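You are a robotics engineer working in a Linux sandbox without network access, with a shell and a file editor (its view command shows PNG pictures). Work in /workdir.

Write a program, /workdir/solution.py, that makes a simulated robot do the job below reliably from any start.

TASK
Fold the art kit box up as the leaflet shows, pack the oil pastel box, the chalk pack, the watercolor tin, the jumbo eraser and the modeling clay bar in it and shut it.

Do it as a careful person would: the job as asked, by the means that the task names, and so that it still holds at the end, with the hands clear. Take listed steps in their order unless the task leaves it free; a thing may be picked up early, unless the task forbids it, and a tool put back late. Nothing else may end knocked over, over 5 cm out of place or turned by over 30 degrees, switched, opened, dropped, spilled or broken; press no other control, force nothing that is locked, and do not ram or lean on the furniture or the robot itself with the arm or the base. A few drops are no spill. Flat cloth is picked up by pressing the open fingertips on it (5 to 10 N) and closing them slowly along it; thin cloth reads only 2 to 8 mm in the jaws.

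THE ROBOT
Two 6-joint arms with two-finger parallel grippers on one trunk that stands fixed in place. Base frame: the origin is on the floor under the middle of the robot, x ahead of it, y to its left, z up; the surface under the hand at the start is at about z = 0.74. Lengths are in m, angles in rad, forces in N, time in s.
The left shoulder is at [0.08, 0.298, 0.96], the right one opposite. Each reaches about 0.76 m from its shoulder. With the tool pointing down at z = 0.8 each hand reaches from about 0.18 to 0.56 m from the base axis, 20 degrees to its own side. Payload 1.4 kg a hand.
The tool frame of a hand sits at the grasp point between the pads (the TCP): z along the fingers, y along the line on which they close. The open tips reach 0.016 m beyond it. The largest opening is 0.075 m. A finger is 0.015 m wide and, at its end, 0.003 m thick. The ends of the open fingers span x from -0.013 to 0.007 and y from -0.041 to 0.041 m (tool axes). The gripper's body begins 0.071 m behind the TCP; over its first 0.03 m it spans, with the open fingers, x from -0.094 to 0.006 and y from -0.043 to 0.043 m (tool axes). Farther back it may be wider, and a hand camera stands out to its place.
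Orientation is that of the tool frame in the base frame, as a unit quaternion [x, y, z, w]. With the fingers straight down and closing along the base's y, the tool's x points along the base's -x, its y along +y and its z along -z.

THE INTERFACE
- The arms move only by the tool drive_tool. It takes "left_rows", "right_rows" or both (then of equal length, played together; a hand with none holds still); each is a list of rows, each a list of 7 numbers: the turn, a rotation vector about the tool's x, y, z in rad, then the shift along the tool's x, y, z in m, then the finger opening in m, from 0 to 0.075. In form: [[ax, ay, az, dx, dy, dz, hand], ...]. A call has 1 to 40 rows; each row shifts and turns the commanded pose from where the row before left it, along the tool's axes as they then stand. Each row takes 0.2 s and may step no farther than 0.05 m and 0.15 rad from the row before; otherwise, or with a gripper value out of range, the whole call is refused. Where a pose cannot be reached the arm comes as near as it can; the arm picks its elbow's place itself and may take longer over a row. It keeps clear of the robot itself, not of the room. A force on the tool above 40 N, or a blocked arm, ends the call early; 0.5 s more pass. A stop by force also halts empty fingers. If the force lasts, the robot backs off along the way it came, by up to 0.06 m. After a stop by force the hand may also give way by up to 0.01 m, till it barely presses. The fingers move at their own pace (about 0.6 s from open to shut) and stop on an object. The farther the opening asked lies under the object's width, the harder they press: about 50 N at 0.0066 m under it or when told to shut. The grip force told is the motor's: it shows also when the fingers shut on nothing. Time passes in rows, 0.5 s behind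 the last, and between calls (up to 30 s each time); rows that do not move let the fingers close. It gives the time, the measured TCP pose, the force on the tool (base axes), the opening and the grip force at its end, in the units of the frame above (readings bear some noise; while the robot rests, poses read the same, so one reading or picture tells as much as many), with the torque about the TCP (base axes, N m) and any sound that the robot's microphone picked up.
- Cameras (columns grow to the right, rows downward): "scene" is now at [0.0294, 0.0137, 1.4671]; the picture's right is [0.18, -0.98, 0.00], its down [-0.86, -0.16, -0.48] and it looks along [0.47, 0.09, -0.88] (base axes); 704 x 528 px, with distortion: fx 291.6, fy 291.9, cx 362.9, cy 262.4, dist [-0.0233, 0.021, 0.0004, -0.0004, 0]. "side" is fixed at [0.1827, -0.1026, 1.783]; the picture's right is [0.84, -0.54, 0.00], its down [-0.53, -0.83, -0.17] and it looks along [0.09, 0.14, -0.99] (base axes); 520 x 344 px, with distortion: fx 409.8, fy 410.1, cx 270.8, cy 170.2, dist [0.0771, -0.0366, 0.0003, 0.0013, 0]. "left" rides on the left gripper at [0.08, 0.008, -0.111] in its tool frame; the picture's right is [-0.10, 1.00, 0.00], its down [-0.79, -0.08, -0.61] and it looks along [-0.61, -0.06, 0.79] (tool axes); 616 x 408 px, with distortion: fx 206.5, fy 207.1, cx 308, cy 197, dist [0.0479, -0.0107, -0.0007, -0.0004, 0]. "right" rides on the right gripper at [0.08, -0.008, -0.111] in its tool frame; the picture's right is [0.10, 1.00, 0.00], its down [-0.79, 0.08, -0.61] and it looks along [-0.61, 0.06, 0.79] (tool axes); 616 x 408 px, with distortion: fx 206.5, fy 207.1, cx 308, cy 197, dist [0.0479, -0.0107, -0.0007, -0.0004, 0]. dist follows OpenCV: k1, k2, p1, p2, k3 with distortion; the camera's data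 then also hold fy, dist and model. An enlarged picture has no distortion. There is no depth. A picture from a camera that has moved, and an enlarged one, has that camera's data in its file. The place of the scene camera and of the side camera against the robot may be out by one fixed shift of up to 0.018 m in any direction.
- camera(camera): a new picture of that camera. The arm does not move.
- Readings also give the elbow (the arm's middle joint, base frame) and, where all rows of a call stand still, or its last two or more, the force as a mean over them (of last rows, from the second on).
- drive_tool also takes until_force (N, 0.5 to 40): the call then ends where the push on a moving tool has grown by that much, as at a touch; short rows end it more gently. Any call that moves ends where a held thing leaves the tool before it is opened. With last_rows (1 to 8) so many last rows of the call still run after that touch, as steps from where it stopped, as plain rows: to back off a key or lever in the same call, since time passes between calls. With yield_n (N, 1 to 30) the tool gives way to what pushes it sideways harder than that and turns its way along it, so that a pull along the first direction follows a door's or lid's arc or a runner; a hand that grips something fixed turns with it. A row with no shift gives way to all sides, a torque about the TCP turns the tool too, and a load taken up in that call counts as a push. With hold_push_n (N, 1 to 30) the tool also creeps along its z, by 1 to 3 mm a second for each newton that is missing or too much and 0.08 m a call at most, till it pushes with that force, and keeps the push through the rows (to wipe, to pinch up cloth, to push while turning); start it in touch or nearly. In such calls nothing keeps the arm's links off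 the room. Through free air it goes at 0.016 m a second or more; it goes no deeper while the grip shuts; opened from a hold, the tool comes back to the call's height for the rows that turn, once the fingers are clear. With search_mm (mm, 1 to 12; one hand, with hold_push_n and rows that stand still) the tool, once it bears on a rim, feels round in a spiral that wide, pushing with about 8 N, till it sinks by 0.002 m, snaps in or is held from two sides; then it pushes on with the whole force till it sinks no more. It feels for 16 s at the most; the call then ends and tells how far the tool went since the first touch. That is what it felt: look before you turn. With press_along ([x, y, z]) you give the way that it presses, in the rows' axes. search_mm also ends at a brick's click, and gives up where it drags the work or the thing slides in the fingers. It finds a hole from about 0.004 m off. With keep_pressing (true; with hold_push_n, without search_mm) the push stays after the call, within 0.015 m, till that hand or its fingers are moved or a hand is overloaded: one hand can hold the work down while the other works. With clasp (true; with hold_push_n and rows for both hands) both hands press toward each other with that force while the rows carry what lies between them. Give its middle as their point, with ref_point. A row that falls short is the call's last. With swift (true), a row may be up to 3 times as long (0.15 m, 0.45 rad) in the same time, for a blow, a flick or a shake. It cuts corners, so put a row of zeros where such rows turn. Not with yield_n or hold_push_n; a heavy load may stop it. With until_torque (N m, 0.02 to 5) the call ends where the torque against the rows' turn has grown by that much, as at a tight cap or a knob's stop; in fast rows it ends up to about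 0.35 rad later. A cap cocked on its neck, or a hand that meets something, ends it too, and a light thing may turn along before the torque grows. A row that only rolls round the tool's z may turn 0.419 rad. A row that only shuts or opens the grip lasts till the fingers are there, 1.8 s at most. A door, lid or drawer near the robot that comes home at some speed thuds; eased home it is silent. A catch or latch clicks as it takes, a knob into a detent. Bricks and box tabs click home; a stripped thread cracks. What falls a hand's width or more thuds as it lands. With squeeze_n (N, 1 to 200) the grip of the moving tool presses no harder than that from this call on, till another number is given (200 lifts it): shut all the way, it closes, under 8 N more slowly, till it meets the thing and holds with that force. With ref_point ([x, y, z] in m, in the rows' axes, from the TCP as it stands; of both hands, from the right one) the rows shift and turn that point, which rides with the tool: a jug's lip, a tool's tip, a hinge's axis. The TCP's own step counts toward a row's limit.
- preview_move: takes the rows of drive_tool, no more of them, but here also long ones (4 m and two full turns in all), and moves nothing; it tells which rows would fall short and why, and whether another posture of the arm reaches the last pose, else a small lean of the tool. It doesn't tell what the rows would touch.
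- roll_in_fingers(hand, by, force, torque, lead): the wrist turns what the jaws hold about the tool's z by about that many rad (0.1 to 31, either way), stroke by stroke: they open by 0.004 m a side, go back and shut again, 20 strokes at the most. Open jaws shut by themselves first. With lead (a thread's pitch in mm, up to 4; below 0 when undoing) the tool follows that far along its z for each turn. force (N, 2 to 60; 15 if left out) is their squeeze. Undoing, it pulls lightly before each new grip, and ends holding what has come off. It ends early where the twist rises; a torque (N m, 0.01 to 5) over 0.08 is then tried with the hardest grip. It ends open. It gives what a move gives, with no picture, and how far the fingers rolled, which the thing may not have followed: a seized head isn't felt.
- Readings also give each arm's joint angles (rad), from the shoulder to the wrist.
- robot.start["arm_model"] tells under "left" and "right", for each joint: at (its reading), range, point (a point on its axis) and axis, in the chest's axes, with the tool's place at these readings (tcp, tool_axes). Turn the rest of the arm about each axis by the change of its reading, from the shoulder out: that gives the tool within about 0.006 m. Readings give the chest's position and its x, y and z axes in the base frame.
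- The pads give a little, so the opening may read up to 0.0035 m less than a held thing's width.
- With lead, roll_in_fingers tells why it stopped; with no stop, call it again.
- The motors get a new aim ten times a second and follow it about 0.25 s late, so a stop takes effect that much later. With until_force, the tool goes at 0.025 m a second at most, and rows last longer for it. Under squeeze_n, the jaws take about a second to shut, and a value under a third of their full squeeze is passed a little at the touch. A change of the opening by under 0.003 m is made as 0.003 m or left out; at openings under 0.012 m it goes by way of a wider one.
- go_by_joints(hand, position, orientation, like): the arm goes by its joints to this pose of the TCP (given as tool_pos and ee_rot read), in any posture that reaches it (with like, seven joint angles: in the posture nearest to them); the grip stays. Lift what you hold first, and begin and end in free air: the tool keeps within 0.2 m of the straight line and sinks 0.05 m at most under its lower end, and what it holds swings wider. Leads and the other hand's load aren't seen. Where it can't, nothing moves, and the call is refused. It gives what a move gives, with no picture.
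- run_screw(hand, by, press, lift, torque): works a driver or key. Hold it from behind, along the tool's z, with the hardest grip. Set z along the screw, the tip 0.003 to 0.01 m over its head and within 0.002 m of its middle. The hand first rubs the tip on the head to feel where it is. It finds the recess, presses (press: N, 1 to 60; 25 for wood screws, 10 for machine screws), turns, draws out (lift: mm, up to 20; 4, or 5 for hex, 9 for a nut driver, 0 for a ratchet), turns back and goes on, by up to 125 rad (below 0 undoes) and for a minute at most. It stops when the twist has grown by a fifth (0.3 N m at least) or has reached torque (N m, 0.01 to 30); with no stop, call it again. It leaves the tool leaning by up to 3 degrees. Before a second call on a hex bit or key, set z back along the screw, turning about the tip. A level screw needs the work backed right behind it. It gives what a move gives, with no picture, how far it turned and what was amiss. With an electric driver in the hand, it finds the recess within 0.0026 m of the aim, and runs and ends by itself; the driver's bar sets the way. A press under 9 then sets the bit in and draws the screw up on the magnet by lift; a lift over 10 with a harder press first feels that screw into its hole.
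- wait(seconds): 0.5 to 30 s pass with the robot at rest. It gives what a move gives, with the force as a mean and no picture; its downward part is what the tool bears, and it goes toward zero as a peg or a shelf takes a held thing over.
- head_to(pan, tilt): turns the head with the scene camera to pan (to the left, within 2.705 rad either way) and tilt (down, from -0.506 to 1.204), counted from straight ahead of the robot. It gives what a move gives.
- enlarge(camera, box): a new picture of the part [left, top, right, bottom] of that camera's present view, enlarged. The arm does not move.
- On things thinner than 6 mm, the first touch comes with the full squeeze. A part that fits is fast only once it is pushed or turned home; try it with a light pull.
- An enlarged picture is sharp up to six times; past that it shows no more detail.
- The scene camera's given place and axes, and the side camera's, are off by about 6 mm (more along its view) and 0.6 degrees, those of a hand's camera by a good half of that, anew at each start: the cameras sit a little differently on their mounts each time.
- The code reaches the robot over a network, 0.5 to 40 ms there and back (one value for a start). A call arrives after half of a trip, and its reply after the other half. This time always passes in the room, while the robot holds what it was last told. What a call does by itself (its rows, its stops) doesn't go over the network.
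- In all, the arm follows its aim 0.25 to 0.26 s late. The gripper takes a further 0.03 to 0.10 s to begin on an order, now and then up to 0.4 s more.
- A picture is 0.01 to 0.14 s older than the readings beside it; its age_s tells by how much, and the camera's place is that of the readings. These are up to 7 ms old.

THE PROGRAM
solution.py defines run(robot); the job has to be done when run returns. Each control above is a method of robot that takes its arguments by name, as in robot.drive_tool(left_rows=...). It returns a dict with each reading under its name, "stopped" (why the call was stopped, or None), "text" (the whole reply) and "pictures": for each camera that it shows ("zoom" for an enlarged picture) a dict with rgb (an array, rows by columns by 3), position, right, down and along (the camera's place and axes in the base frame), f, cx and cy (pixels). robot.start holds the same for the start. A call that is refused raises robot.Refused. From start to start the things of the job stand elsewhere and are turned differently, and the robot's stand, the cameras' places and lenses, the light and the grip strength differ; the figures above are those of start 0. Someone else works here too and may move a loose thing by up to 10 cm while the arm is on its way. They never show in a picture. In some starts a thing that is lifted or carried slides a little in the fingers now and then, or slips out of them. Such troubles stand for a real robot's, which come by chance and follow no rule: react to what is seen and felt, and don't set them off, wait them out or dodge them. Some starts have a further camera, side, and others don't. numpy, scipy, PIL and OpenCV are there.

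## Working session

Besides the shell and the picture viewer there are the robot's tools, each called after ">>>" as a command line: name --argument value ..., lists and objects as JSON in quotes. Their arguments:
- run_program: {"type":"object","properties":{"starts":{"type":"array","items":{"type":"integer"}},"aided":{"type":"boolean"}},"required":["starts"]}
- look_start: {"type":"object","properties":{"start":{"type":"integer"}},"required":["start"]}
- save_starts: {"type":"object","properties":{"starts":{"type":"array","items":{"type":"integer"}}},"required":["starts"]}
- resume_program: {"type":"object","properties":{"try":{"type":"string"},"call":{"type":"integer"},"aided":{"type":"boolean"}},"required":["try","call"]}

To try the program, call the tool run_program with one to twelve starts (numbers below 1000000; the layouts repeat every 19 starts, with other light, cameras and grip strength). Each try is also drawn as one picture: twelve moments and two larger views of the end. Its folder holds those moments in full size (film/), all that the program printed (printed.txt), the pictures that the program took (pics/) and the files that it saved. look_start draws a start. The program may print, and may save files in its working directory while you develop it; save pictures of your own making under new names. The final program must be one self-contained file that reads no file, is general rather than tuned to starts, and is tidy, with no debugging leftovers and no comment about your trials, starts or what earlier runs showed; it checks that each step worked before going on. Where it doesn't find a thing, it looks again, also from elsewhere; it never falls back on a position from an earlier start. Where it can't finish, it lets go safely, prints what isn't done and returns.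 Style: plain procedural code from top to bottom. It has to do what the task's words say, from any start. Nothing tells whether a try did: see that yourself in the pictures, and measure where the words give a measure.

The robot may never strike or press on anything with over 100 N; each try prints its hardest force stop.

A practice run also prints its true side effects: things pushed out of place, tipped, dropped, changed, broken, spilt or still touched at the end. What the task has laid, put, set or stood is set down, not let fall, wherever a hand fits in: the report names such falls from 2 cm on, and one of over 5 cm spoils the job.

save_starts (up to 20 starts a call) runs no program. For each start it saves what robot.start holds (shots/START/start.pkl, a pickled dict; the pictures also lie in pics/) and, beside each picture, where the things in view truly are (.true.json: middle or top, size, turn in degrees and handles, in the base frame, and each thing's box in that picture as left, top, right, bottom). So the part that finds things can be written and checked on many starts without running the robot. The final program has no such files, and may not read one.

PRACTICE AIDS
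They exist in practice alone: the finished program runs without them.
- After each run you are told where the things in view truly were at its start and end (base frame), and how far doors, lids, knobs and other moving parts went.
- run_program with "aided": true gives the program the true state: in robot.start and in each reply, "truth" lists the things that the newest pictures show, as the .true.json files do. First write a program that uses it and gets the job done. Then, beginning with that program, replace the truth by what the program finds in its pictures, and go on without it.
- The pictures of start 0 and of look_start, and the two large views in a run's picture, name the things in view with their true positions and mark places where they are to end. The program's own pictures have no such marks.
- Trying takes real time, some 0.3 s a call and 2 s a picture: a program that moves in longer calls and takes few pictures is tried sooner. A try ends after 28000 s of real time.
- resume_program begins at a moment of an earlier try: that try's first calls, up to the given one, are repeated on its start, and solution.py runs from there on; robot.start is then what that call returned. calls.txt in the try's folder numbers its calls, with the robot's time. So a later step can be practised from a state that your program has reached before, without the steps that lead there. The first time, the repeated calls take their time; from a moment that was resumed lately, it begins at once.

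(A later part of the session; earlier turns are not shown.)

```bash
cd /workdir; cat src/c_move.py; cat src/g_main.py; cat /tmp/sub.py
```

```text
# ---------------------------------------------------------------- moving
# A stop on a hand's way is a dict: the tool's true pose T, the opening w, and the force f that
# the tool point `at` is to exert there. The soft joints are told so much beyond it as that takes.

class Trouble(Exception):
    """A step did not go as it should."""


class NoPosture(Trouble):
    """The arms cannot get there."""


S = {}      # what is known: the robot, its last readings and commands, the box, the calibration


def stop(point, R, w=0, force=(0, 0, 0), finger=0, other=(0, 0, 0)):
    """The fingertip at a point (box frame); finger: +1 or -1 for the pad of one finger, 0 for the middle.
    `other` is the force that the other finger exerts."""
    at = TIP + finger * w / 2000 * V
    T = pose(R, np.asarray(point, float) / 1000 - R @ at)
    load = np.array([np.add(force, other), np.cross(-finger * w / 1000 * R[:, 1], other)])
    return dict(T=S['box'] @ T, w=w / 1000, f=(load @ S['box'][:3, :3].T).ravel(), at=at)


def stacked(path):
    return {k: np.array([p[k] for p in path]) for k in ('T', 'w', 'f', 'at')}


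def joint_error(hand, q):
    """By how much the joints truly stand beyond their readings."""
    return S['offset'][hand] + S['sag'][hand] * weight_torques(hand, q)


def joints_told(hand, p):
    q = joints_for(hand, p['T'])
    return q - joint_error(hand, q) + push_torques(hand, q, p['at'], p['f']) * (1 / STIFFNESS + FLEX)


def read_pose(hand):
    r = S['reading']
    return pose(Rotation.from_quat(r[hand + '_ee_rot']).as_matrix(), r[hand + '_tool_pos'])


def joints_under_load(hand):
    """The joints' readings, less what they give under the push of the tool."""
    q = joints_for(hand, read_pose(hand))
    return q - FLEX * STIFFNESS * (joints_for(hand, S['told'][hand]) - q - LAG * S['slip'][hand])


def true_pose(hand):
    q = joints_under_load(hand)
    return tool_at(hand, q + joint_error(hand, q))


def in_box(points):
    return carry(np.linalg.inv(S['box']), points) * 1000


def in_room(points):
    return carry(S['box'], np.asarray(points, float) / 1000)


def fingertip(hand):
    return in_box(carry(true_pose(hand), S['aim'][hand]['at']))


def start_from_reading(hand):
    S['told'][hand] = read_pose(hand)
    S['slip'][hand] = np.zeros(6)
    w = S['aim'][hand]['w'] if hand in S['aim'] else min(S['reading'][hand + '_gripper_width'], 0.075)
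    S['aim'][hand] = dict(T=true_pose(hand), w=w, f=np.zeros(6), at=TIP)


def call(name, **arguments):
    try:
        reply = getattr(S['robot'], name)(**arguments)
    except S['robot'].Refused as refusal:
        raise Trouble(f'{name} was refused: {refusal}')
    if 'left_tool_pos' in reply:
        S['reading'] = reply
    return reply


def distance(A, B):
    return np.linalg.norm(A[:3, 3] - B[:3, 3]), Rotation.from_matrix(A[:3, :3].T @ B[:3, :3]).magnitude()


def between(A, B, t):
    spin = Rotation.from_matrix(A[:3, :3].T @ B[:3, :3]).as_rotvec()
    return pose(A[:3, :3] @ Rotation.from_rotvec(t * spin).as_matrix(), A[:3, 3] + t * (B[:3, 3] - A[:3, 3]))


def blend(a, b, t):
    p = {k: a[k] + (b[k] - a[k]) * t for k in ('w', 'f', 'at')}
    p['T'] = between(a['T'], b['T'], t)
    p['T'][:3, 3] += (1 - t) * carry(a['T'], a['at']) + t * carry(b['T'], b['at']) - carry(p['T'], p['at'])
    return p


def rows_for(poses, openings, start):
    steps = np.linalg.inv(np.array([start] + poses[:-1])) @ np.array(poses)
    spins = Rotation.from_matrix(steps[:, :3, :3]).as_rotvec()
    return np.c_[spins, steps[:, :3, 3], np.clip(openings, 0, 0.075)].tolist()


def play(states, holding, options):
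    """Drive through these states (hand -> told pose, aim, friction) in rows of the allowed size."""
    rows, before = [], S['told']
    for state in states:
        splits = int(max(max(np.array(distance(before[h], state[h][0])) / [0.0495, 0.149]) for h in state)) + 1
        rows += [{h: (between(before[h], told, k / splits), aim, slip) for h, (told, aim, slip) in state.items()}
                 for k in range(1, splits + 1)]
        before = {h: state[h][0] for h in state}
    for first in range(0, len(rows), 40):
        part = rows[first:first + 40]
        arguments = {h + '_rows': rows_for([row[h][0] for row in part], [row[h][1]['w'] for row in part],
                                           S['told'][h]) for h in part[0]}
        reply = call('drive_tool', **arguments, **options)
        stopped = reply['stopped']
        S['adrift'] |= bool(stopped) or 'out of reach' in reply['text']
        done = re.search(r'row (\d+)', stopped or '')
        done = min(int(done[1]), len(part)) if done else len(part)
        for h in part[0]:
            S['told'][h], S['aim'][h], S['slip'][h] = part[done - 1][h]
        if stopped:
            idle = {h: (S['told'][h], S['aim'][h], S['slip'][h]) for h in HANDS}
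            for h in HANDS:
                start_from_reading(h)
            if holding or 'left the tool' not in stopped:
                raise Trouble(stopped)
            return play([idle | row for row in rows[first + done:]] or [idle], holding, options)


def go(paths, step=30, rest=0, holding=False, **options):
    """Play the hands' paths (hand -> list of stops) together, so many mm a row at most."""
    aim, slip = ({h: S[k][h] for h in paths} for k in ('aim', 'slip'))
    states = []
    for i in range(max(len(path) for path in paths.values())):
        begin, end = dict(aim), {h: path[min(i, len(path) - 1)] for h, path in paths.items()}
        parts = max(np.ceil(max(np.array([*distance(begin[h]['T'], end[h]['T']),
                                          np.linalg.norm(begin[h]['f'] - end[h]['f'])])
                                / [step / 1000, 0.125, 3])) for h in paths)
        for t in np.arange(1, max(parts, 1) + 1) / max(parts, 1):
            states.append({})
            for h in paths:
                p = blend(begin[h], end[h], t)
                moved = joints_for(h, p['T']) - joints_for(h, aim[h]['T'])
                aim[h], slip[h] = p, np.clip(slip[h] + moved / 0.002, -1, 1)
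                q = joints_told(h, p) + LAG * slip[h]
                if min(margin(q), margin(joints_for(h, p['T']))) < 0.005:
                    raise Trouble(f'the {h} hand cannot reach')
                states[-1][h] = tool_at(h, q), p, slip[h]
    play(states + states[-1:] * rest, holding, options)


def move(hand, *path, **options):
    go({hand: path}, **options)


def rehearse(*parts):
    """Make sure that the arms can play these parts (hand -> stops), one after the other, from where they are."""
    states = [{h: (S['told'][h], S['aim'][h]['w']) for h in HANDS}]
    for paths in parts:
        for i in range(max(len(path) for path in paths.values())):
            stops = {h: path[min(i, len(path) - 1)] for h, path in paths.items()}
            state = states[-1] | {h: (tool_at(h, joints_told(h, p)), p['w']) for h, p in stops.items()}
            states += [state] * any(not np.allclose(state[h][0], states[-1][h][0]) for h in HANDS)
    states = [states[k] for k in np.linspace(0, len(states) - 1, min(len(states), 40)).astype(int)]
    rows = {h + '_rows': rows_for(*map(list, zip(*[state[h] for state in states])), S['told'][h]) for h in HANDS}
    answer = call('preview_move', **rows)['text']
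    if 'fall short' in answer:
        raise Trouble('no way for the arms: ' + answer[:200])


def raised(p, mm, w=None):
    """The same stop, higher and with no push."""
    return dict(p, T=pose(np.eye(3), mm / 1000 * Z) @ p['T'], f=np.zeros(6), w=p['w'] if w is None else w / 1000)


def parked(hand):
    """Out of the scene camera's way, with the hand's camera on the box."""
    s = 1 if hand == 'left' else -1
    R = axes([0.3, -0.22 * s, -0.8], heading(180 - 30 * s))
    return dict(T=pose(R, [0.33, 0.4 * s - 0.1, TABLE + 0.28]), w=0, f=np.zeros(6), at=TIP)


def aloft(hand, p, height):
    """The stop raised to this height at least, as near to that as the joints allow."""
    p = raised(p, 1000 * max(height - carry(p['T'], TIP)[2], 0))
    q = np.clip(joints_for(hand, p['T']), LOW + [0.1, 0.1, 0.5, 0.1, 0.1, 0.05], HIGH - [0.1, 0.1, 0.1, 0.1, 0.1, 0.05])
    return dict(p, T=tool_at(hand, q))


def flight(hand, start, goal, height, count):
    """Up to a safe height, across by the joints, and down to the goal."""
    up, over = aloft(hand, start, height), aloft(hand, goal, height)
    q = np.linspace(joints_for(hand, up['T']), joints_for(hand, over['T']), count + 1)[1:]
    return [up] + [aloft(hand, dict(over, T=T), height) for T in tool_at(hand, q)] + [goal]


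def least_gap(starts, paths):
    """Least room between the arms while they play these paths together."""
    count, c = max(len(path) for path in paths.values()), {}
    for h in HANDS:
        path = [starts[h]] + paths.get(h, [])
        p = stacked(path + path[-1:] * (count + 1 - len(path)))
        q = joints_told(h, p)
        c[h] = balls(h, np.linspace(q[:-1], q[1:], 4)[1:], np.maximum(p['w'][:-1], p['w'][1:]))
    apart = np.linalg.norm(c['left'][..., None, :] - c['right'][..., None, :, :], axis=-1)
    return (apart - RADII - RADII[:, None]).min() + 0.008


def travel(goals):
    """Take hands (hand -> stop) through free air: together if there is room, else one after the other."""
    height = in_room([0, 0, max(120, 45 + max(carry(frame, PANEL_POINTS[name])[:, 2].max()
                                              for name, frame in panel_frames(S['angles']).items()))])[2]
    orders = [[goals]]
    for h in goals:
        mine, others = {h: goals[h]}, {k: goals[k] for k in goals if k != h}
        orders += [[mine, others], [{h: parked(h)}, others, mine]]
    rated = []
    for order in orders:
        now, legs, gap = dict(S['aim']), [], 1
        for leg in filter(None, order):
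            turns = max(np.abs(joints_for(h, now[h]['T']) - joints_for(h, leg[h]['T'])).max() for h in leg)
            legs.append({h: flight(h, now[h], leg[h], height, int(turns / 0.1) + 1) for h in leg})
            gap = min(gap, least_gap(now, legs[-1]))
            now.update(leg)
        rated.append((min(gap, 0.02) - 0.001 * len(legs), legs))
    for paths in max(rated, key=lambda way: way[0])[1]:
        rehearse(paths)
        go(paths, step=45)


def park_by_joints(hand):
    """This also tells the arm anew where it is to be; after a stop, that is only roughly known."""
    q = joints_told(hand, parked(hand))
    T = tool_at(hand, q)
    call('go_by_joints', hand=hand, position=T[:3, 3].tolist(), orientation=Rotation.from_matrix(T[:3, :3]).as_quat().tolist(),
         like=np.insert(q, 2, 0).tolist())
    S['told'][hand], S['aim'][hand] = T, dict(parked(hand), w=S['aim'][hand]['w'])


def park():
    """Take both hands to their parking places; where the way is barred, straight up and then by the joints."""
    try:
        travel({h: parked(h) for h in HANDS})
    except Trouble:
        S['adrift'] = True
    waiting = list(HANDS) * S['adrift']
    for hand in waiting * 2:
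        if hand in waiting:
            with suppress(Trouble):
                here = read_pose(hand)
                if here[2, 3] < TABLE + 0.2:
                    lift = min(TABLE + 0.2 - here[2, 3], 0.15) * here[2, :3]
                    call('drive_tool', **{hand + '_rows': [[0, 0, 0, *lift / 6, S['aim'][hand]['w']]] * 6})
                    start_from_reading(hand)
                park_by_joints(hand)
                waiting.remove(hand)
    if waiting:
        raise Trouble('the hands cannot get clear')
    S['adrift'] = False


def let_go():
    """Take the push off each hand that is down, open it a little and draw it back."""
    for hand in HANDS:
        loose = raised(S['aim'][hand], 0, max(1000 * S['aim'][hand]['w'], S['reading'][hand + '_gripper_width'] * 1000 + 8))
        loose['w'] = min(loose['w'], 0.075)
        if distance(loose['T'], parked(hand)['T'])[0] > 0.03:
            for away in (raised(dict(loose, T=loose['T'] @ pose(np.eye(3), -0.045 * Z)), 10), raised(loose, 30)):
                with suppress(Trouble):
                    move(hand, loose, loose, away, step=15, squeeze_n=200)
                    break


# ---------------------------------------------------------------- choosing postures

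def whim(*shape):
    """Added to the costs of ways and places, so that after a failure another one is tried."""
    return S['failures'] * S['dice'].random(shape)


def leaflet_gap(points):
    """How far these points lie in front of the leaflet, which leans back from its foot, or beside it."""
    x, y, z = np.moveaxis(carry(np.linalg.inv(S['leaflet']), points), -1, 0)
    return np.maximum(0.4 * z - x, np.abs(y) - LEAFLET_WIDTH / 2 - 0.01)


def room_around(c):
    """Room between an arm's balls and the stand or the leaflet."""
    return np.minimum(trunk_gap(c), (leaflet_gap(c) - RADII).min(-1) + 0.01)


def box_cloud(*states, names=PANELS):
    """These panels where they stand off the table, in each set of crease angles, for distance queries."""
    points = [carry(frame, PANEL_POINTS[name]) for angles in states
              for name, frame in panel_frames(angles).items() if name in names]
    points = np.concatenate(points)
    return cKDTree(in_room(np.r_[points[points[:, 2] > 8], [[0, 0, 2000]]]))


def overreach(hand, q):
    """How far the tool is told to go (q[1:]) beyond where it is (q[0]); by too much, the arm counts as blocked."""
    places = tool_at(hand, q)[..., :3, 3]
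    return np.linalg.norm(places[1:] - places[0], axis=-1).max(0)


def holds(hand, spots, force, cloud, clear=0.016):
    """Ways to press the shut fingers on one of these spots (u, v, z, cost), the best first."""
    tilts = [-Z] + [swing(t, -Z, heading(a)) for t in (8, 16, 24, 32, 40) for a in range(0, 360, 30)]
    R = np.array([axes(z, heading(a)) for z in tilts for a in range(0, 360, 20)])
    R, spot = np.tile(R, (len(spots), 1, 1)), np.repeat(np.array(spots, float), len(R), 0)
    p = dict(T=S['box'] @ pose(R, spot[:, :3] / 1000 - R @ TIP), f=np.r_[S['box'][:3, :3] @ force, 0, 0, 0], at=TIP)
    q = np.array([joints_for(hand, p['T']), joints_told(hand, p), joints_told(hand, dict(p, f=p['f'] * np.r_[Z, Z]))])
    room, beyond = margin(q).min(0), overreach(hand, q)
    cost = spot[:, 3] + 10 * beyond + 5 * np.maximum(0.25 - room, 0) + whim(len(room)) / 3
    good = np.flatnonzero((room > 0.1) & (beyond < 0.1))
    good = good[np.argsort(cost[good])]
    c = balls(hand, q[:2, good], 0)
    over_table = (c[0, :, :, 2] - RADII)[:, BALLS[:, 3] != 14].min(1) - S['box'][2, 3]
    off_box = (cloud.query(c[0], distance_upper_bound=0.1)[0] - RADII).min(1)
    free = (np.minimum(room_around(c[0]), trunk_gap(c[1])) > clear) & (over_table > 0.015) & (off_box > 0.012)
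    return dict(R=R[good[free]], spot=spot[good[free], :3], cost=cost[good[free]], balls=c[:, free])


def reachable(ways):
    """Those of the ways (cost, hand, stops by stage) that the arm can go, the best first, with the arm's balls."""
    rated = []
    for cost, hand, stops in ways:
        p = stacked([p for stage in stops.values() for p in stage])
        q = np.array([joints_for(hand, p['T']), joints_told(hand, p)])
        room = margin(q).min()
        if room > 0.03:
            c = balls(hand, q, p['w'])
            gap = min(room_around(c[0]).min(), trunk_gap(c[1]).min())
            cost += 10 * max(0.15 - room, 0) + 100 * max(0.015 - gap, 0) + 80 * max(overreach(hand, q).max() - 0.095, 0)
            rated += [(cost + whim(), hand, stops, c)] * int(gap > 0.005)
    if not rated:
        raise NoPosture('no posture found')
    return sorted(rated, key=lambda way: way[0])


def choose(ways, spots, force, cloud, in_line):
    """Of these ways the best one, with a hold of the other hand that keeps clear and, if asked, is in line with its push."""
    best, options = (1e3,), {}
    for cost, hand, stops, c in reachable(ways)[:40]:
        if hand not in options:
            options[hand] = holds(OTHER[hand], spots, force, cloud)
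        hold, push = options[hand], stops['push'][-1]
        aside = np.abs((hold['spot'] - in_box(carry(push['T'], push['at']))) @ unit(np.cross(Z, force))) if in_line else 0
        costs = cost + hold['cost'] + (aside / 35) ** 2 + 1e3 * (aside > 36)
        unlike = np.unique(c[1, :, 0].round(3), axis=0, return_index=True)[1]
        for part in np.array_split(np.argsort(costs)[:3000], 6):
            total = costs[part]
            for i, told in grid(sorted(unlike, key=lambda i: i * 0.618 % 1), [0, 1]):
                part, total = part[total < best[0]], total[total < best[0]]
                if len(part):
                    gap = arm_gap(hold['balls'][told, part], c[told, i])
                    total = np.maximum(total, costs[part] + 100 * np.maximum(0.022 + 0.005 * S['failures'] - gap, 0) + 1e3 * (gap < 0.01))
            if len(part) and total.min() < best[0]:
                k = part[total.argmin()]
                best = (total.min(), hand, stops, hold['spot'][k], hold['R'][k])
    if len(best) == 1:
        raise NoPosture('no posture found')
    return best



# ---------------------------------------------------------------- the job

FOLDING_PLACE, PACKING_PLACE = (0.405, -0.1, -8), (0.42, -0.08, -26)      # where the arms reach best: x, y, degrees
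TIME_ALLOWED = 1500


def fold(least, planner, place):
    """Work on these creases till each is seen to keep its least angle."""
    moves = 0
    for tries_left in range(9 + 3 * len(least), -1, -1):
        names = [name for name in least if S['angles'][name] < least[name]]
        if not names:
            return
        if not tries_left or S['reading']['time'] > TIME_ALLOWED:
            raise Trouble('could not fold ' + ', '.join(names))
        before, moved, expected, goal = S['angles'], ['back', 'lid'] * int(S['angles']['lid'] > 9), {}, None
        try:
            plan, goal = best_plan(planner, names, place, moves)
            if goal is None:
                moved += list(plan['after'])
                plan['action'](**plan)
                expected = plan['after']
            else:
                move_box(goal)
        except Trouble:
            let_go()
        look(moved, expected)
        moves = 0 if goal is None else moves + 1
        if any(S['angles'][name] > before[name] + 3 for name in expected):
            S['failures'] = 0
        elif moves != 1:
            S['failures'] += 1


def pack_supplies():
    """Pack what is not yet in the box, the things within reach first, till all are seen inside."""
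    for tries_left in range(12, -1, -1):
        seen = find_supplies(set(SUPPLIES) - S['packed'], True) | find_supplies(S['packed'], False)
        S['packed'] = S['packed'] - set(seen) | set(filter(lies_in_box, seen))
        loose = [name for name in SUPPLIES if name not in S['packed']]
        if not loose:
            return
        if not tries_left or S['reading']['time'] > TIME_ALLOWED:
            raise Trouble('could not pack the ' + ', '.join(loose))
        before, out_of_reach = len(S['packed']), []
        try:
            for name in filter(seen.__contains__, sorted(loose, key=S['missed'].__contains__)):
                try:
                    pack(name)
                except NoPosture:
                    out_of_reach.append(name)
            if out_of_reach:
                bring_in_reach(min(out_of_reach, key=lambda name: abs(S['supplies'][name][0, 3] - 0.4)))
        except Trouble:
            let_go()
        S['failures'] = 0 if len(S['packed']) > before else S['failures'] + 0.5
        look()


def shut_box():
    """Shut the lid, and see that it is still shut a while later."""
    fold({'lid': 74}, plan_shut, PACKING_PLACE)
    call('wait', seconds=8)
    look(['back', 'lid'])
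    fold({'lid': 74}, plan_shut, PACKING_PLACE)


STEPS = [
    ('find the blank', calibrate),
    ('find the supplies', find_supplies, SUPPLIES, False),
    ('fold the sides up', fold, {'far': 76, 'near': 76}, plan_side, FOLDING_PLACE),
    ('fold the ears in', fold, dict.fromkeys(('far front', 'near back', 'near front', 'far back'), 55), plan_ear, FOLDING_PLACE),
    ('fold the front wall over and latch it', fold, {'inner': 80}, plan_front, FOLDING_PLACE),
    ('lift the lid', fold, {'back': 13}, plan_back, FOLDING_PLACE),
    ('fold the back wall up', fold, {'back': 34}, plan_back, PACKING_PLACE),
    ('fold the wings in', fold, {'far wing': 84, 'near wing': 84}, plan_wing, PACKING_PLACE),
    ('fold the flap in', fold, {'flap': 48}, plan_flap, PACKING_PLACE),
    ('pack the supplies', pack_supplies),
    ('shut the box', shut_box)]


def run(robot):
    begin(robot)
    for k, (_, action, *arguments) in enumerate(STEPS):
        try:
            action(*arguments)
        except Trouble as trouble:
            print(f'Stopped: {trouble}. Not done: ' + '; '.join(step[0] for step in STEPS[k:]) + '.')
            let_go()
            with suppress(Trouble):
                park()
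            return
    print('The box is folded, packed and shut.')
def sub(f,a,b,n=1):
    s=open('/workdir/src/'+f).read(); assert s.count(a)>=1,(f,a); s=s.replace(a,b) if n==0 else s.replace(a,b,n); open('/workdir/src/'+f,'w').write(s)
```

```bash
cd /workdir; cat src/f_pack.py
```

```text
# ---------------------------------------------------------------- sliding things over the table

def drag(spots, shift, push, hover=0):
    """Press the shut fingers on one of these spots, or hold them so high over it, and draw them along by `shift`."""
    ways, cloud = [], box_cloud(S['angles'])
    for hand in HANDS:
        options = holds(hand, spots, -push * Z, cloud, 0.006)
        for k in range(0, len(options['cost']), len(options['cost']) // 120 + 1):
            spot, R = options['spot'][k] + (hover + S['floor'][hand]) * Z, options['R'][k]
            pull = push * (0.4 * unit(shift) - Z)
            ways.append((options['cost'][k], hand, dict(
                near=[stop(spot + (14 + hover) * Z, R)], land=[stop(spot + z * Z, R) for z in (9, 6.5, 4, 1.5, -1)],
                pull=[stop(spot, R, force=-push * Z), stop(spot, R, force=pull), stop(spot + shift, R, force=pull)],
                leave=[stop(spot + shift, R, force=-push * Z), stop(spot + shift, R),
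                       stop(spot + shift - hover * unit(shift) + (15 + hover) * Z, R)])))
    _, hand, way, _ = reachable(ways)[0]
    travel({hand: way['near'][0], OTHER[hand]: parked(OTHER[hand])})
    rehearse({hand: way['land'] + way['pull']})
    move(hand, *way['land'], *way['pull'], *way['leave'], step=8)


def carry_box(goal):
    """Take the box by a side wall and slide it to this place."""
    shifts = [between(S['box'], goal, t) @ np.linalg.inv(S['box']) for t in np.linspace(0, 1.08, 6)]

    def stops(hand, side, along, v, slant):
        point = on_panel(side, ((SIDE_U + 29) * (1 if side == 'far' else -1), v)) + S['floor'][hand] * Z
        grip = stop(point, axes(swing(slant, -Z, -along), swing(slant, along, -Z)))
        way = [dict(grip, T=shift @ grip['T']) for shift in shifts]
        return dict(near=[raised(grip, 45, 40)], take=[raised(grip, 0, 40)] + [grip] * 4, slide=way,
                    leave=[raised(way[-1], 0, 30)] * 3 + [raised(way[-1], 45, 30)])

    def with_lid(cost, hand, stops, c):
        ends = np.array([c[0, 1], carry(np.linalg.inv(shifts[-1]), c[0, -2])])
        return cost + 200 * max(0.015 - (lid.query(ends)[0] - RADII).min(), 0)

    lid = box_cloud(S['angles'], names=('lid', 'flap', 'far wing', 'near wing'))
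    ways = reachable([(abs(slant - 10) / 20 + abs(v) / 40, hand, stops(hand, side, along, v, slant))
                      for side in ('far', 'near') if S['angles'][side] > 70 for hand in HANDS
                      for along in (V, -V) for v in (-20, 0, 20) for slant in (-10, 0, 10, 20, 30)])
    _, hand, way, _ = min(ways, key=lambda way: with_lid(*way))
    travel({hand: way['near'][0], OTHER[hand]: parked(OTHER[hand])})
    rehearse({hand: way['take'] + way['slide']})
    move(hand, *way['take'], *way['slide'], *way['leave'], step=15)


def has_wall():
    return max(S['angles']['far'], S['angles']['near']) > 70


def move_box(goal):
    if has_wall():
        carry_box(goal)
    else:
        drag([(u, v, CARD, np.hypot(u, v + 70) / 80) for u in (-40, 0) for v in (-70, -30, 10)], in_box(goal[:3, 3]), 8)
    S['box'] = goal


def place_costs(places, best):
    """How unfit these places (x, y, degrees) are for the box: off the best one, or too near the other things."""
    boxes = pose(turn(2, np.radians(places[:, 2])), places * [1, 1, 0] + TABLE * Z)
    rim = carry(frames_for(angle_row())[RIM_PANEL], RIM)[::3]
    points = carry(boxes[:, None], rim / 1000)
    costs = np.linalg.norm((places - best) / [0.025, 0.04, 10], axis=1) + 200 * np.maximum(0.015 - leaflet_gap(points).min(1), 0)
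    if S['mat']:
        mat = np.concatenate([carry(T, grid(span(0.07, 0.02), span(0.02, 0.02), [0])) for T in S['mat'].values()])
        gaps = cKDTree(mat[:, :2]).query(points[:, rim[:, 2] < 40, :2], distance_upper_bound=0.05)[0].min(1)
        costs += 200 * np.maximum((0.03 if S['angles']['top'] < 25 else 0.015) - gaps, 0) + 15 * (gaps < 0.01)
    return boxes, costs


def best_plan(planner, names, best, moves):
    """The plan for folding one of these creases, and the place where the box should lie for it."""
    here = S['box']
    now = np.array([*here[:2, 3], np.degrees(np.arctan2(here[1, 0], here[0, 0]))])
    places = np.r_[[now], grid(np.arange(max(0.33, S['first x'] - 0.09), 0.47, 0.0125), np.arange(-0.26, -0.06, 0.02),
                               np.arange(-36, 13, 4.) if has_wall() else now[2:])]
    boxes, costs = place_costs(places, best)
    costs[1:] += (1.5 if has_wall() else 5) + 2 * moves + whim(len(costs) - 1) - S['failures']
    found, tried = (np.inf,), []
    for k in np.argsort(costs):
        if costs[k] + 1.5 > found[0] or len(tried) >= (10 if found[0] < 7.5 else 36):
            break
        if k == 0 or all(np.abs((places[k] - other) / [0.02, 0.03, 7]).max() > 1 for other in tried):
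            tried.append(places[k])
            S['box'] = boxes[k]
            for name in names:
                with suppress(Trouble):
                    plan = planner(name)
                    found = min(found, (costs[k] + plan['cost'], plan, boxes[k] if k else None), key=lambda f: f[0])
                    if plan['cost'] < 2.5:
                        break
    S['box'] = here
    if len(found) == 1:
        raise NoPosture('no posture found')
    return found[1:]


# ---------------------------------------------------------------- packing

MAT = 5.0
# Length, width and height; hue and its leeway; range of saturation; the squeeze that it takes; its place and way in the box.
SUPPLIES = {
    'chalk pack': dict(size=(85, 44, 21), hue=(130, 45), saturation=(0.12, 1), squeeze=12, slot=(38, -15), way=U),
    'watercolor tin': dict(size=(100, 40, 17), hue=(222, 22), saturation=(0.24, 1), squeeze=12, slot=(36, 38), way=U),
    'modeling clay bar': dict(size=(75, 28, 20), hue=(32, 24), saturation=(0.42, 1), squeeze=6, slot=(22, -62), way=U),
    'oil pastel box': dict(size=(90, 50, 18), hue=(288, 48), saturation=(0.15, 1), squeeze=12, slot=(-58, -28), way=V),
    'jumbo eraser': dict(size=(62, 26, 18), hue=(352, 30), saturation=(0.1, 0.66), squeeze=6, slot=(-56, 45), way=U)}


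def likeness(view, name):
    """How much each pixel looks like a thing's colour, or like white print or glare on it."""
    def disc(mm):
        return cv2.getStructuringElement(cv2.MORPH_ELLIPSE, (int(mm * view['scale']) | 1,) * 2)

    hue, saturation, value = cv2.split(cv2.cvtColor(view['rgb'].astype(np.float32), cv2.COLOR_RGB2HSV))
    (middle, leeway), (least, most) = SUPPLIES[name]['hue'], SUPPLIES[name]['saturation']
    like = np.prod(np.clip([3 - 3 * np.abs((hue - middle + 180) % 360 - 180) / leeway, (saturation - least) / 0.1,
                            (most - saturation) / 0.1 + 1, (saturation * value - 12) / 12], 0, 1), 0)
    like = cv2.morphologyEx(like, cv2.MORPH_OPEN, disc(1.5))
    pale = np.clip((value * (1 - saturation) - 150) / 60, 0, 0.7)
    return cv2.morphologyEx(np.maximum(like, np.minimum(pale, cv2.dilate(like, disc(12)))), cv2.MORPH_CLOSE, disc(15))


def spot_supply(view, name, around, reach):
    """The pose (x along its length) of this thing near a point of the room, or None: a patch of its colour
    and shape, with white print on it and nothing gaudy around it."""
    half = np.array(SUPPLIES[name]['size']) / 2000
    origin = pose(np.eye(3), [*around[:2], TABLE + MAT / 1000 + half[2]])
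    like, white, gaudy = likeness(view, name), view['rgb'].min(2).astype(float), np.ptp(view['rgb'], axis=2).astype(float)
    sharp = cv2.GaussianBlur(like, (0, 0), 1.2 * view['scale'])
    ends, sides = (grid([-1, 1], [-0.7, -0.25, 0.25, 0.7])[:, k] for k in ([0, 1], [1, 0]))

    def ring(mm, level):
        return np.c_[np.r_[ends, sides] * half[:2] + mm / 1000 * np.trunc(np.r_[ends, sides]), np.full(16, level * half[2])]

    def seen(image, rows, *points):
        spots = pixels(view, carry(slid(origin, rows)[:, None], np.concatenate(points)), view['eye'])
        return np.where(((spots > 0) & (spots < image.shape[::-1])).all(-1), sample(image, spots), 0.4)

    def fit(rows):
        like = seen(sharp, rows, ring(-9, 1), ring(-2.5, 1), ring(2.5, 1), ring(2.5, -1)).reshape(-1, 4, 4, 4)
        steps = like[:, :2].mean((1, 3)) - like[:, 2:].min(1).mean(2)
        return (steps.mean(1) + np.minimum(steps.min(1), 0.5)) / 1.5

    places = span(1000 * reach, 5)
    rows = grid(places, places, [0])
    plan = seen(sharp, rows, [half * Z]).reshape(len(places), -1)
    blobs = gaussian_filter(plan, 95 * half[0]) - 0.7 * gaussian_filter(plan, 190 * half[0])
    rows = rows[np.argsort(-(blobs * (blobs == maximum_filter(blobs, 7))).ravel())[:7]]
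    for steps in (grid(span(12, 6), span(12, 6), span(84, 12)), *[k * grid(*[span(2, 1)] * 3) for k in (3, 2, 1)]):
        rows = np.array([best_of(row + steps, fit) for row in rows])
    lettering = np.diff(np.percentile(seen(white, rows, grid(span(0.8, 0.1), span(0.8, 0.2), [1]) * half), [30, 92], 1), axis=0)[0]
    beside = seen(gaudy, rows, ring(5, 1), ring(5, -1)).reshape(-1, 2, 4, 4).min(1).mean(2).max(1)
    away = np.hypot(*rows.T[:2])
    merits = fit(rows) - np.maximum(50 - lettering, 0) / 150 * np.clip(away / 100, 0.4, 1) - np.maximum(beside - 45, 0) / 100 - away / 2500
    k = merits.argmax()
    return slid(origin, rows[k]) if merits[k] > 0.55 else None


def find_supplies(names, elsewhere):
    """Look for these things with the head's camera and, if need be, with the left hand's from several sides."""
    def search(view, around, reach):
        for name in set(names) - set(found):
            T = spot_supply(view, name, S['supplies'][name][:3, 3] if name in S['supplies'] else around, reach)
            found.update({} if T is None else {name: T})

    found, around = {}, np.array([0.42, 0.2, TABLE])
    search(take_view('scene', around + grid([-0.27, 0.3], [-0.45, 0.3], [0])), around, 0.32)
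    if len(found) >= 2:
        around = np.median([T[:3, 3] for T in found.values()], 0)
    for x in (0.22, 0.4, 0.6) * elsewhere:
        if len(found) < len(names):
            area = grid([x - 0.06, x, x + 0.06], around[1] + span(0.1, 0.05), [TABLE])
            tips = grid([0.25, 0.33, 0.41, 0.49], [around[1], around[1] + 0.08], [TABLE + 0.15])
            with suppress(Trouble):
                travel({'left': view_stops('left', tips, area, 1)[0]})
                search(take_view('left', np.r_[area - 0.06 * (U + V), area + 0.06 * (U + V)]), area.mean(0), 0.2)
    S['supplies'].update(found)
    S['mat'] = found | S['mat']
    return found


def lies_in_box(name):
    length, width, _ = SUPPLIES[name]['size']
    corners = in_box(carry(S['supplies'][name], grid([-length, length], [-width, width], [0]) / 2000))
    return np.all(np.abs(corners[:, :2]) < [SIDE_U + 2, FRONT_V + 2])


def packing_stops(hand, name, middle, length, slot, slant, lean):
    """Take a thing (its middle's place under it, the way of its length) across its width and set it on its slot."""
    width = SUPPLIES[name]['size'][1]

    def at(foot, along, w, up=0, leaning=0, press=0):
        down = swing(leaning, swing(slant, -Z, -along), np.cross(Z, along))
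        low = 4 + abs(np.sin(np.radians(leaning))) * width / 2
        return stop(foot + (low + up + S['floor'][hand]) * Z, axes(down, swing(slant, along, -Z)), w, -press * Z)

    place, wide = np.array([*SUPPLIES[name]['slot'], CARD]), min(width + 22, 75)
    inward = np.clip(1000 * (0.4 - in_room(middle)[0]), -40, 40) * S['box'][0, :3]
    over = [at(middle + inward, length, 0, 80), at(place, slot, 0, 80)]
    q = np.linspace(*[joints_for(hand, p['T']) for p in over], 12)[1:-1]
    across = [dict(over[0], T=pose(turn(2, np.arctan2(*T[1::-1, 1]) - np.arctan2(*over[0]['T'][1::-1, 1]))
                                   @ over[0]['T'][:3, :3], [*T[:2, 3], over[0]['T'][2, 3]])) for T in tool_at(hand, q)]
    return dict(near=[at(middle, length, 75, 45, lean)], down=[at(middle, length, wide, 30, lean), at(middle, length, wide, 0, lean)],
                grip=[at(middle, length, 0, 0, lean)], lift=[at(middle, length, 0, 32, lean), over[0]],
                across=across + over[1:], lower=[at(place, slot, 0, 8)], land=[at(place, slot, 0, -2), at(place, slot, 0, -2, press=2)],
                leave=[at(place, slot, width + 5, -1)] * 4 + [at(place, slot, width + 5, 25), at(place, slot, width + 5, 66)])


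def packing_ways(name):
    T = np.linalg.inv(S['box']) @ S['supplies'][name]
    middle = T[:3, 3] * [1000, 1000, 0] + MAT * Z
    leans = np.degrees(np.arcsin(span(10, 5) / SUPPLIES[name]['size'][1]))
    return [(abs(slant) / 30 + abs(lean) / 5 + (hand == 'right'), hand,
             packing_stops(hand, name, middle, a * T[:3, 0], b * SUPPLIES[name]['way'], slant, lean))
            for hand in HANDS for a in (1, -1) for b in (1, -1) for slant in (0, 10, 20, 28, -10, -20) for lean in leans]


def plan_packing(name):
    cost, hand, way, _ = reachable(packing_ways(name))[0]
    return dict(cost=cost, hand=hand, way=way)


def pack(name):
    """Go over a thing, look at it closely, take it and set it in the box."""
    _, hand, way = plan_packing(name).values()
    for _ in range(3):
        if distance(S['aim'][hand]['T'], way['near'][0]['T'])[0] > 0.01:
            travel({hand: way['near'][0], OTHER[hand]: parked(OTHER[hand])})
        before = S['supplies'][name]
        T = spot_supply(take_view(hand, carry(before, grid([-0.08, 0.07], [-0.1, 0.1], [0]))), name, before[:3, 3], 0.04)
        if T is None and name not in S['missed']:
            S['missed'].add(name)
            raise Trouble(f'the {name} is not where it was')
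        if T is None:
            break
        S['supplies'][name] = T
        _, hand, way = plan_packing(name).values()
        if np.all(np.array(distance(S['aim'][hand]['T'], way['near'][0]['T'])) < [0.02, 0.25]):
            break
    rehearse({hand: [p for stage in ('near', 'down', 'lift', 'across', 'land') for p in way[stage]]})
    move(hand, *way['near'], *way['down'], step=10)
    move(hand, *way['grip'], rest=7, squeeze_n=SUPPLIES[name]['squeeze'])
    if not 12 < 1000 * S['reading'][hand + '_gripper_width'] < SUPPLIES[name]['size'][1] + 10:
        raise Trouble(f'no hold on the {name}')
    move(hand, *way['lift'], *way['across'], *way['lower'], holding=True, step=20)
    move(hand, *way['land'], holding=True, step=3)
    if S['reading'][hand + '_gripper_width'] < 0.012:
        raise Trouble(f'the {name} has slipped out')
    if fingertip(hand)[2] > 35:
        move(hand, *way['across'][::-1], *way['lift'][::-1], *way['grip'], holding=True, step=12)
        raise Trouble(f'something is in the way of the {name}')
    move(hand, *way['leave'], step=12, squeeze_n=200)
    S['supplies'][name] = S['box'] @ pose(axes(Z, SUPPLIES[name]['way']), np.array([*SUPPLIES[name]['slot'], CARD]) / 1000)
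    S['packed'].add(name)


def draw_in(name):
    """Slide a thing that lies too far off, or too near the stand, toward the middle of the left hand's reach:
    with the fingertips behind it or, if they cannot get there, on top of it."""
    T, (_, width, height) = S['supplies'][name], SUPPLIES[name]['size']
    way = T[:3, 1] * np.sign(T[0, 1] * (0.4 - T[0, 3])) @ S['box'][:3, :3]
    foot, shift = in_box(T[:3, 3]) * [1, 1, 0], np.clip(1000 * abs(T[0, 3] - 0.4) - 90, 70, 160) * way
    try:
        drag([(*(foot - (width / 2 + gap) * way), (15 - gap) / 5) for gap in (15, 9)], shift, 0, MAT + 5)
    except NoPosture:
        drag([(*(foot + (MAT + height) * Z + d * width * way), 3 * abs(d + 0.1)) for d in (-0.2, 0, 0.2, 0.35)],
             shift, SUPPLIES[name]['squeeze'])


def bring_in_reach(name):
    """Move the box if that is enough for packing this thing; else move the thing."""
    goal = None
    with suppress(NoPosture):
        reachable([(cost, hand, dict(take=way['near'] + way['down'] + way['lift'])) for cost, hand, way in packing_ways(name)])
        goal = best_plan(plan_packing, [name], PACKING_PLACE, 0)[1]
    if goal is None:
        draw_in(name)
    else:
        move_box(goal)
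```

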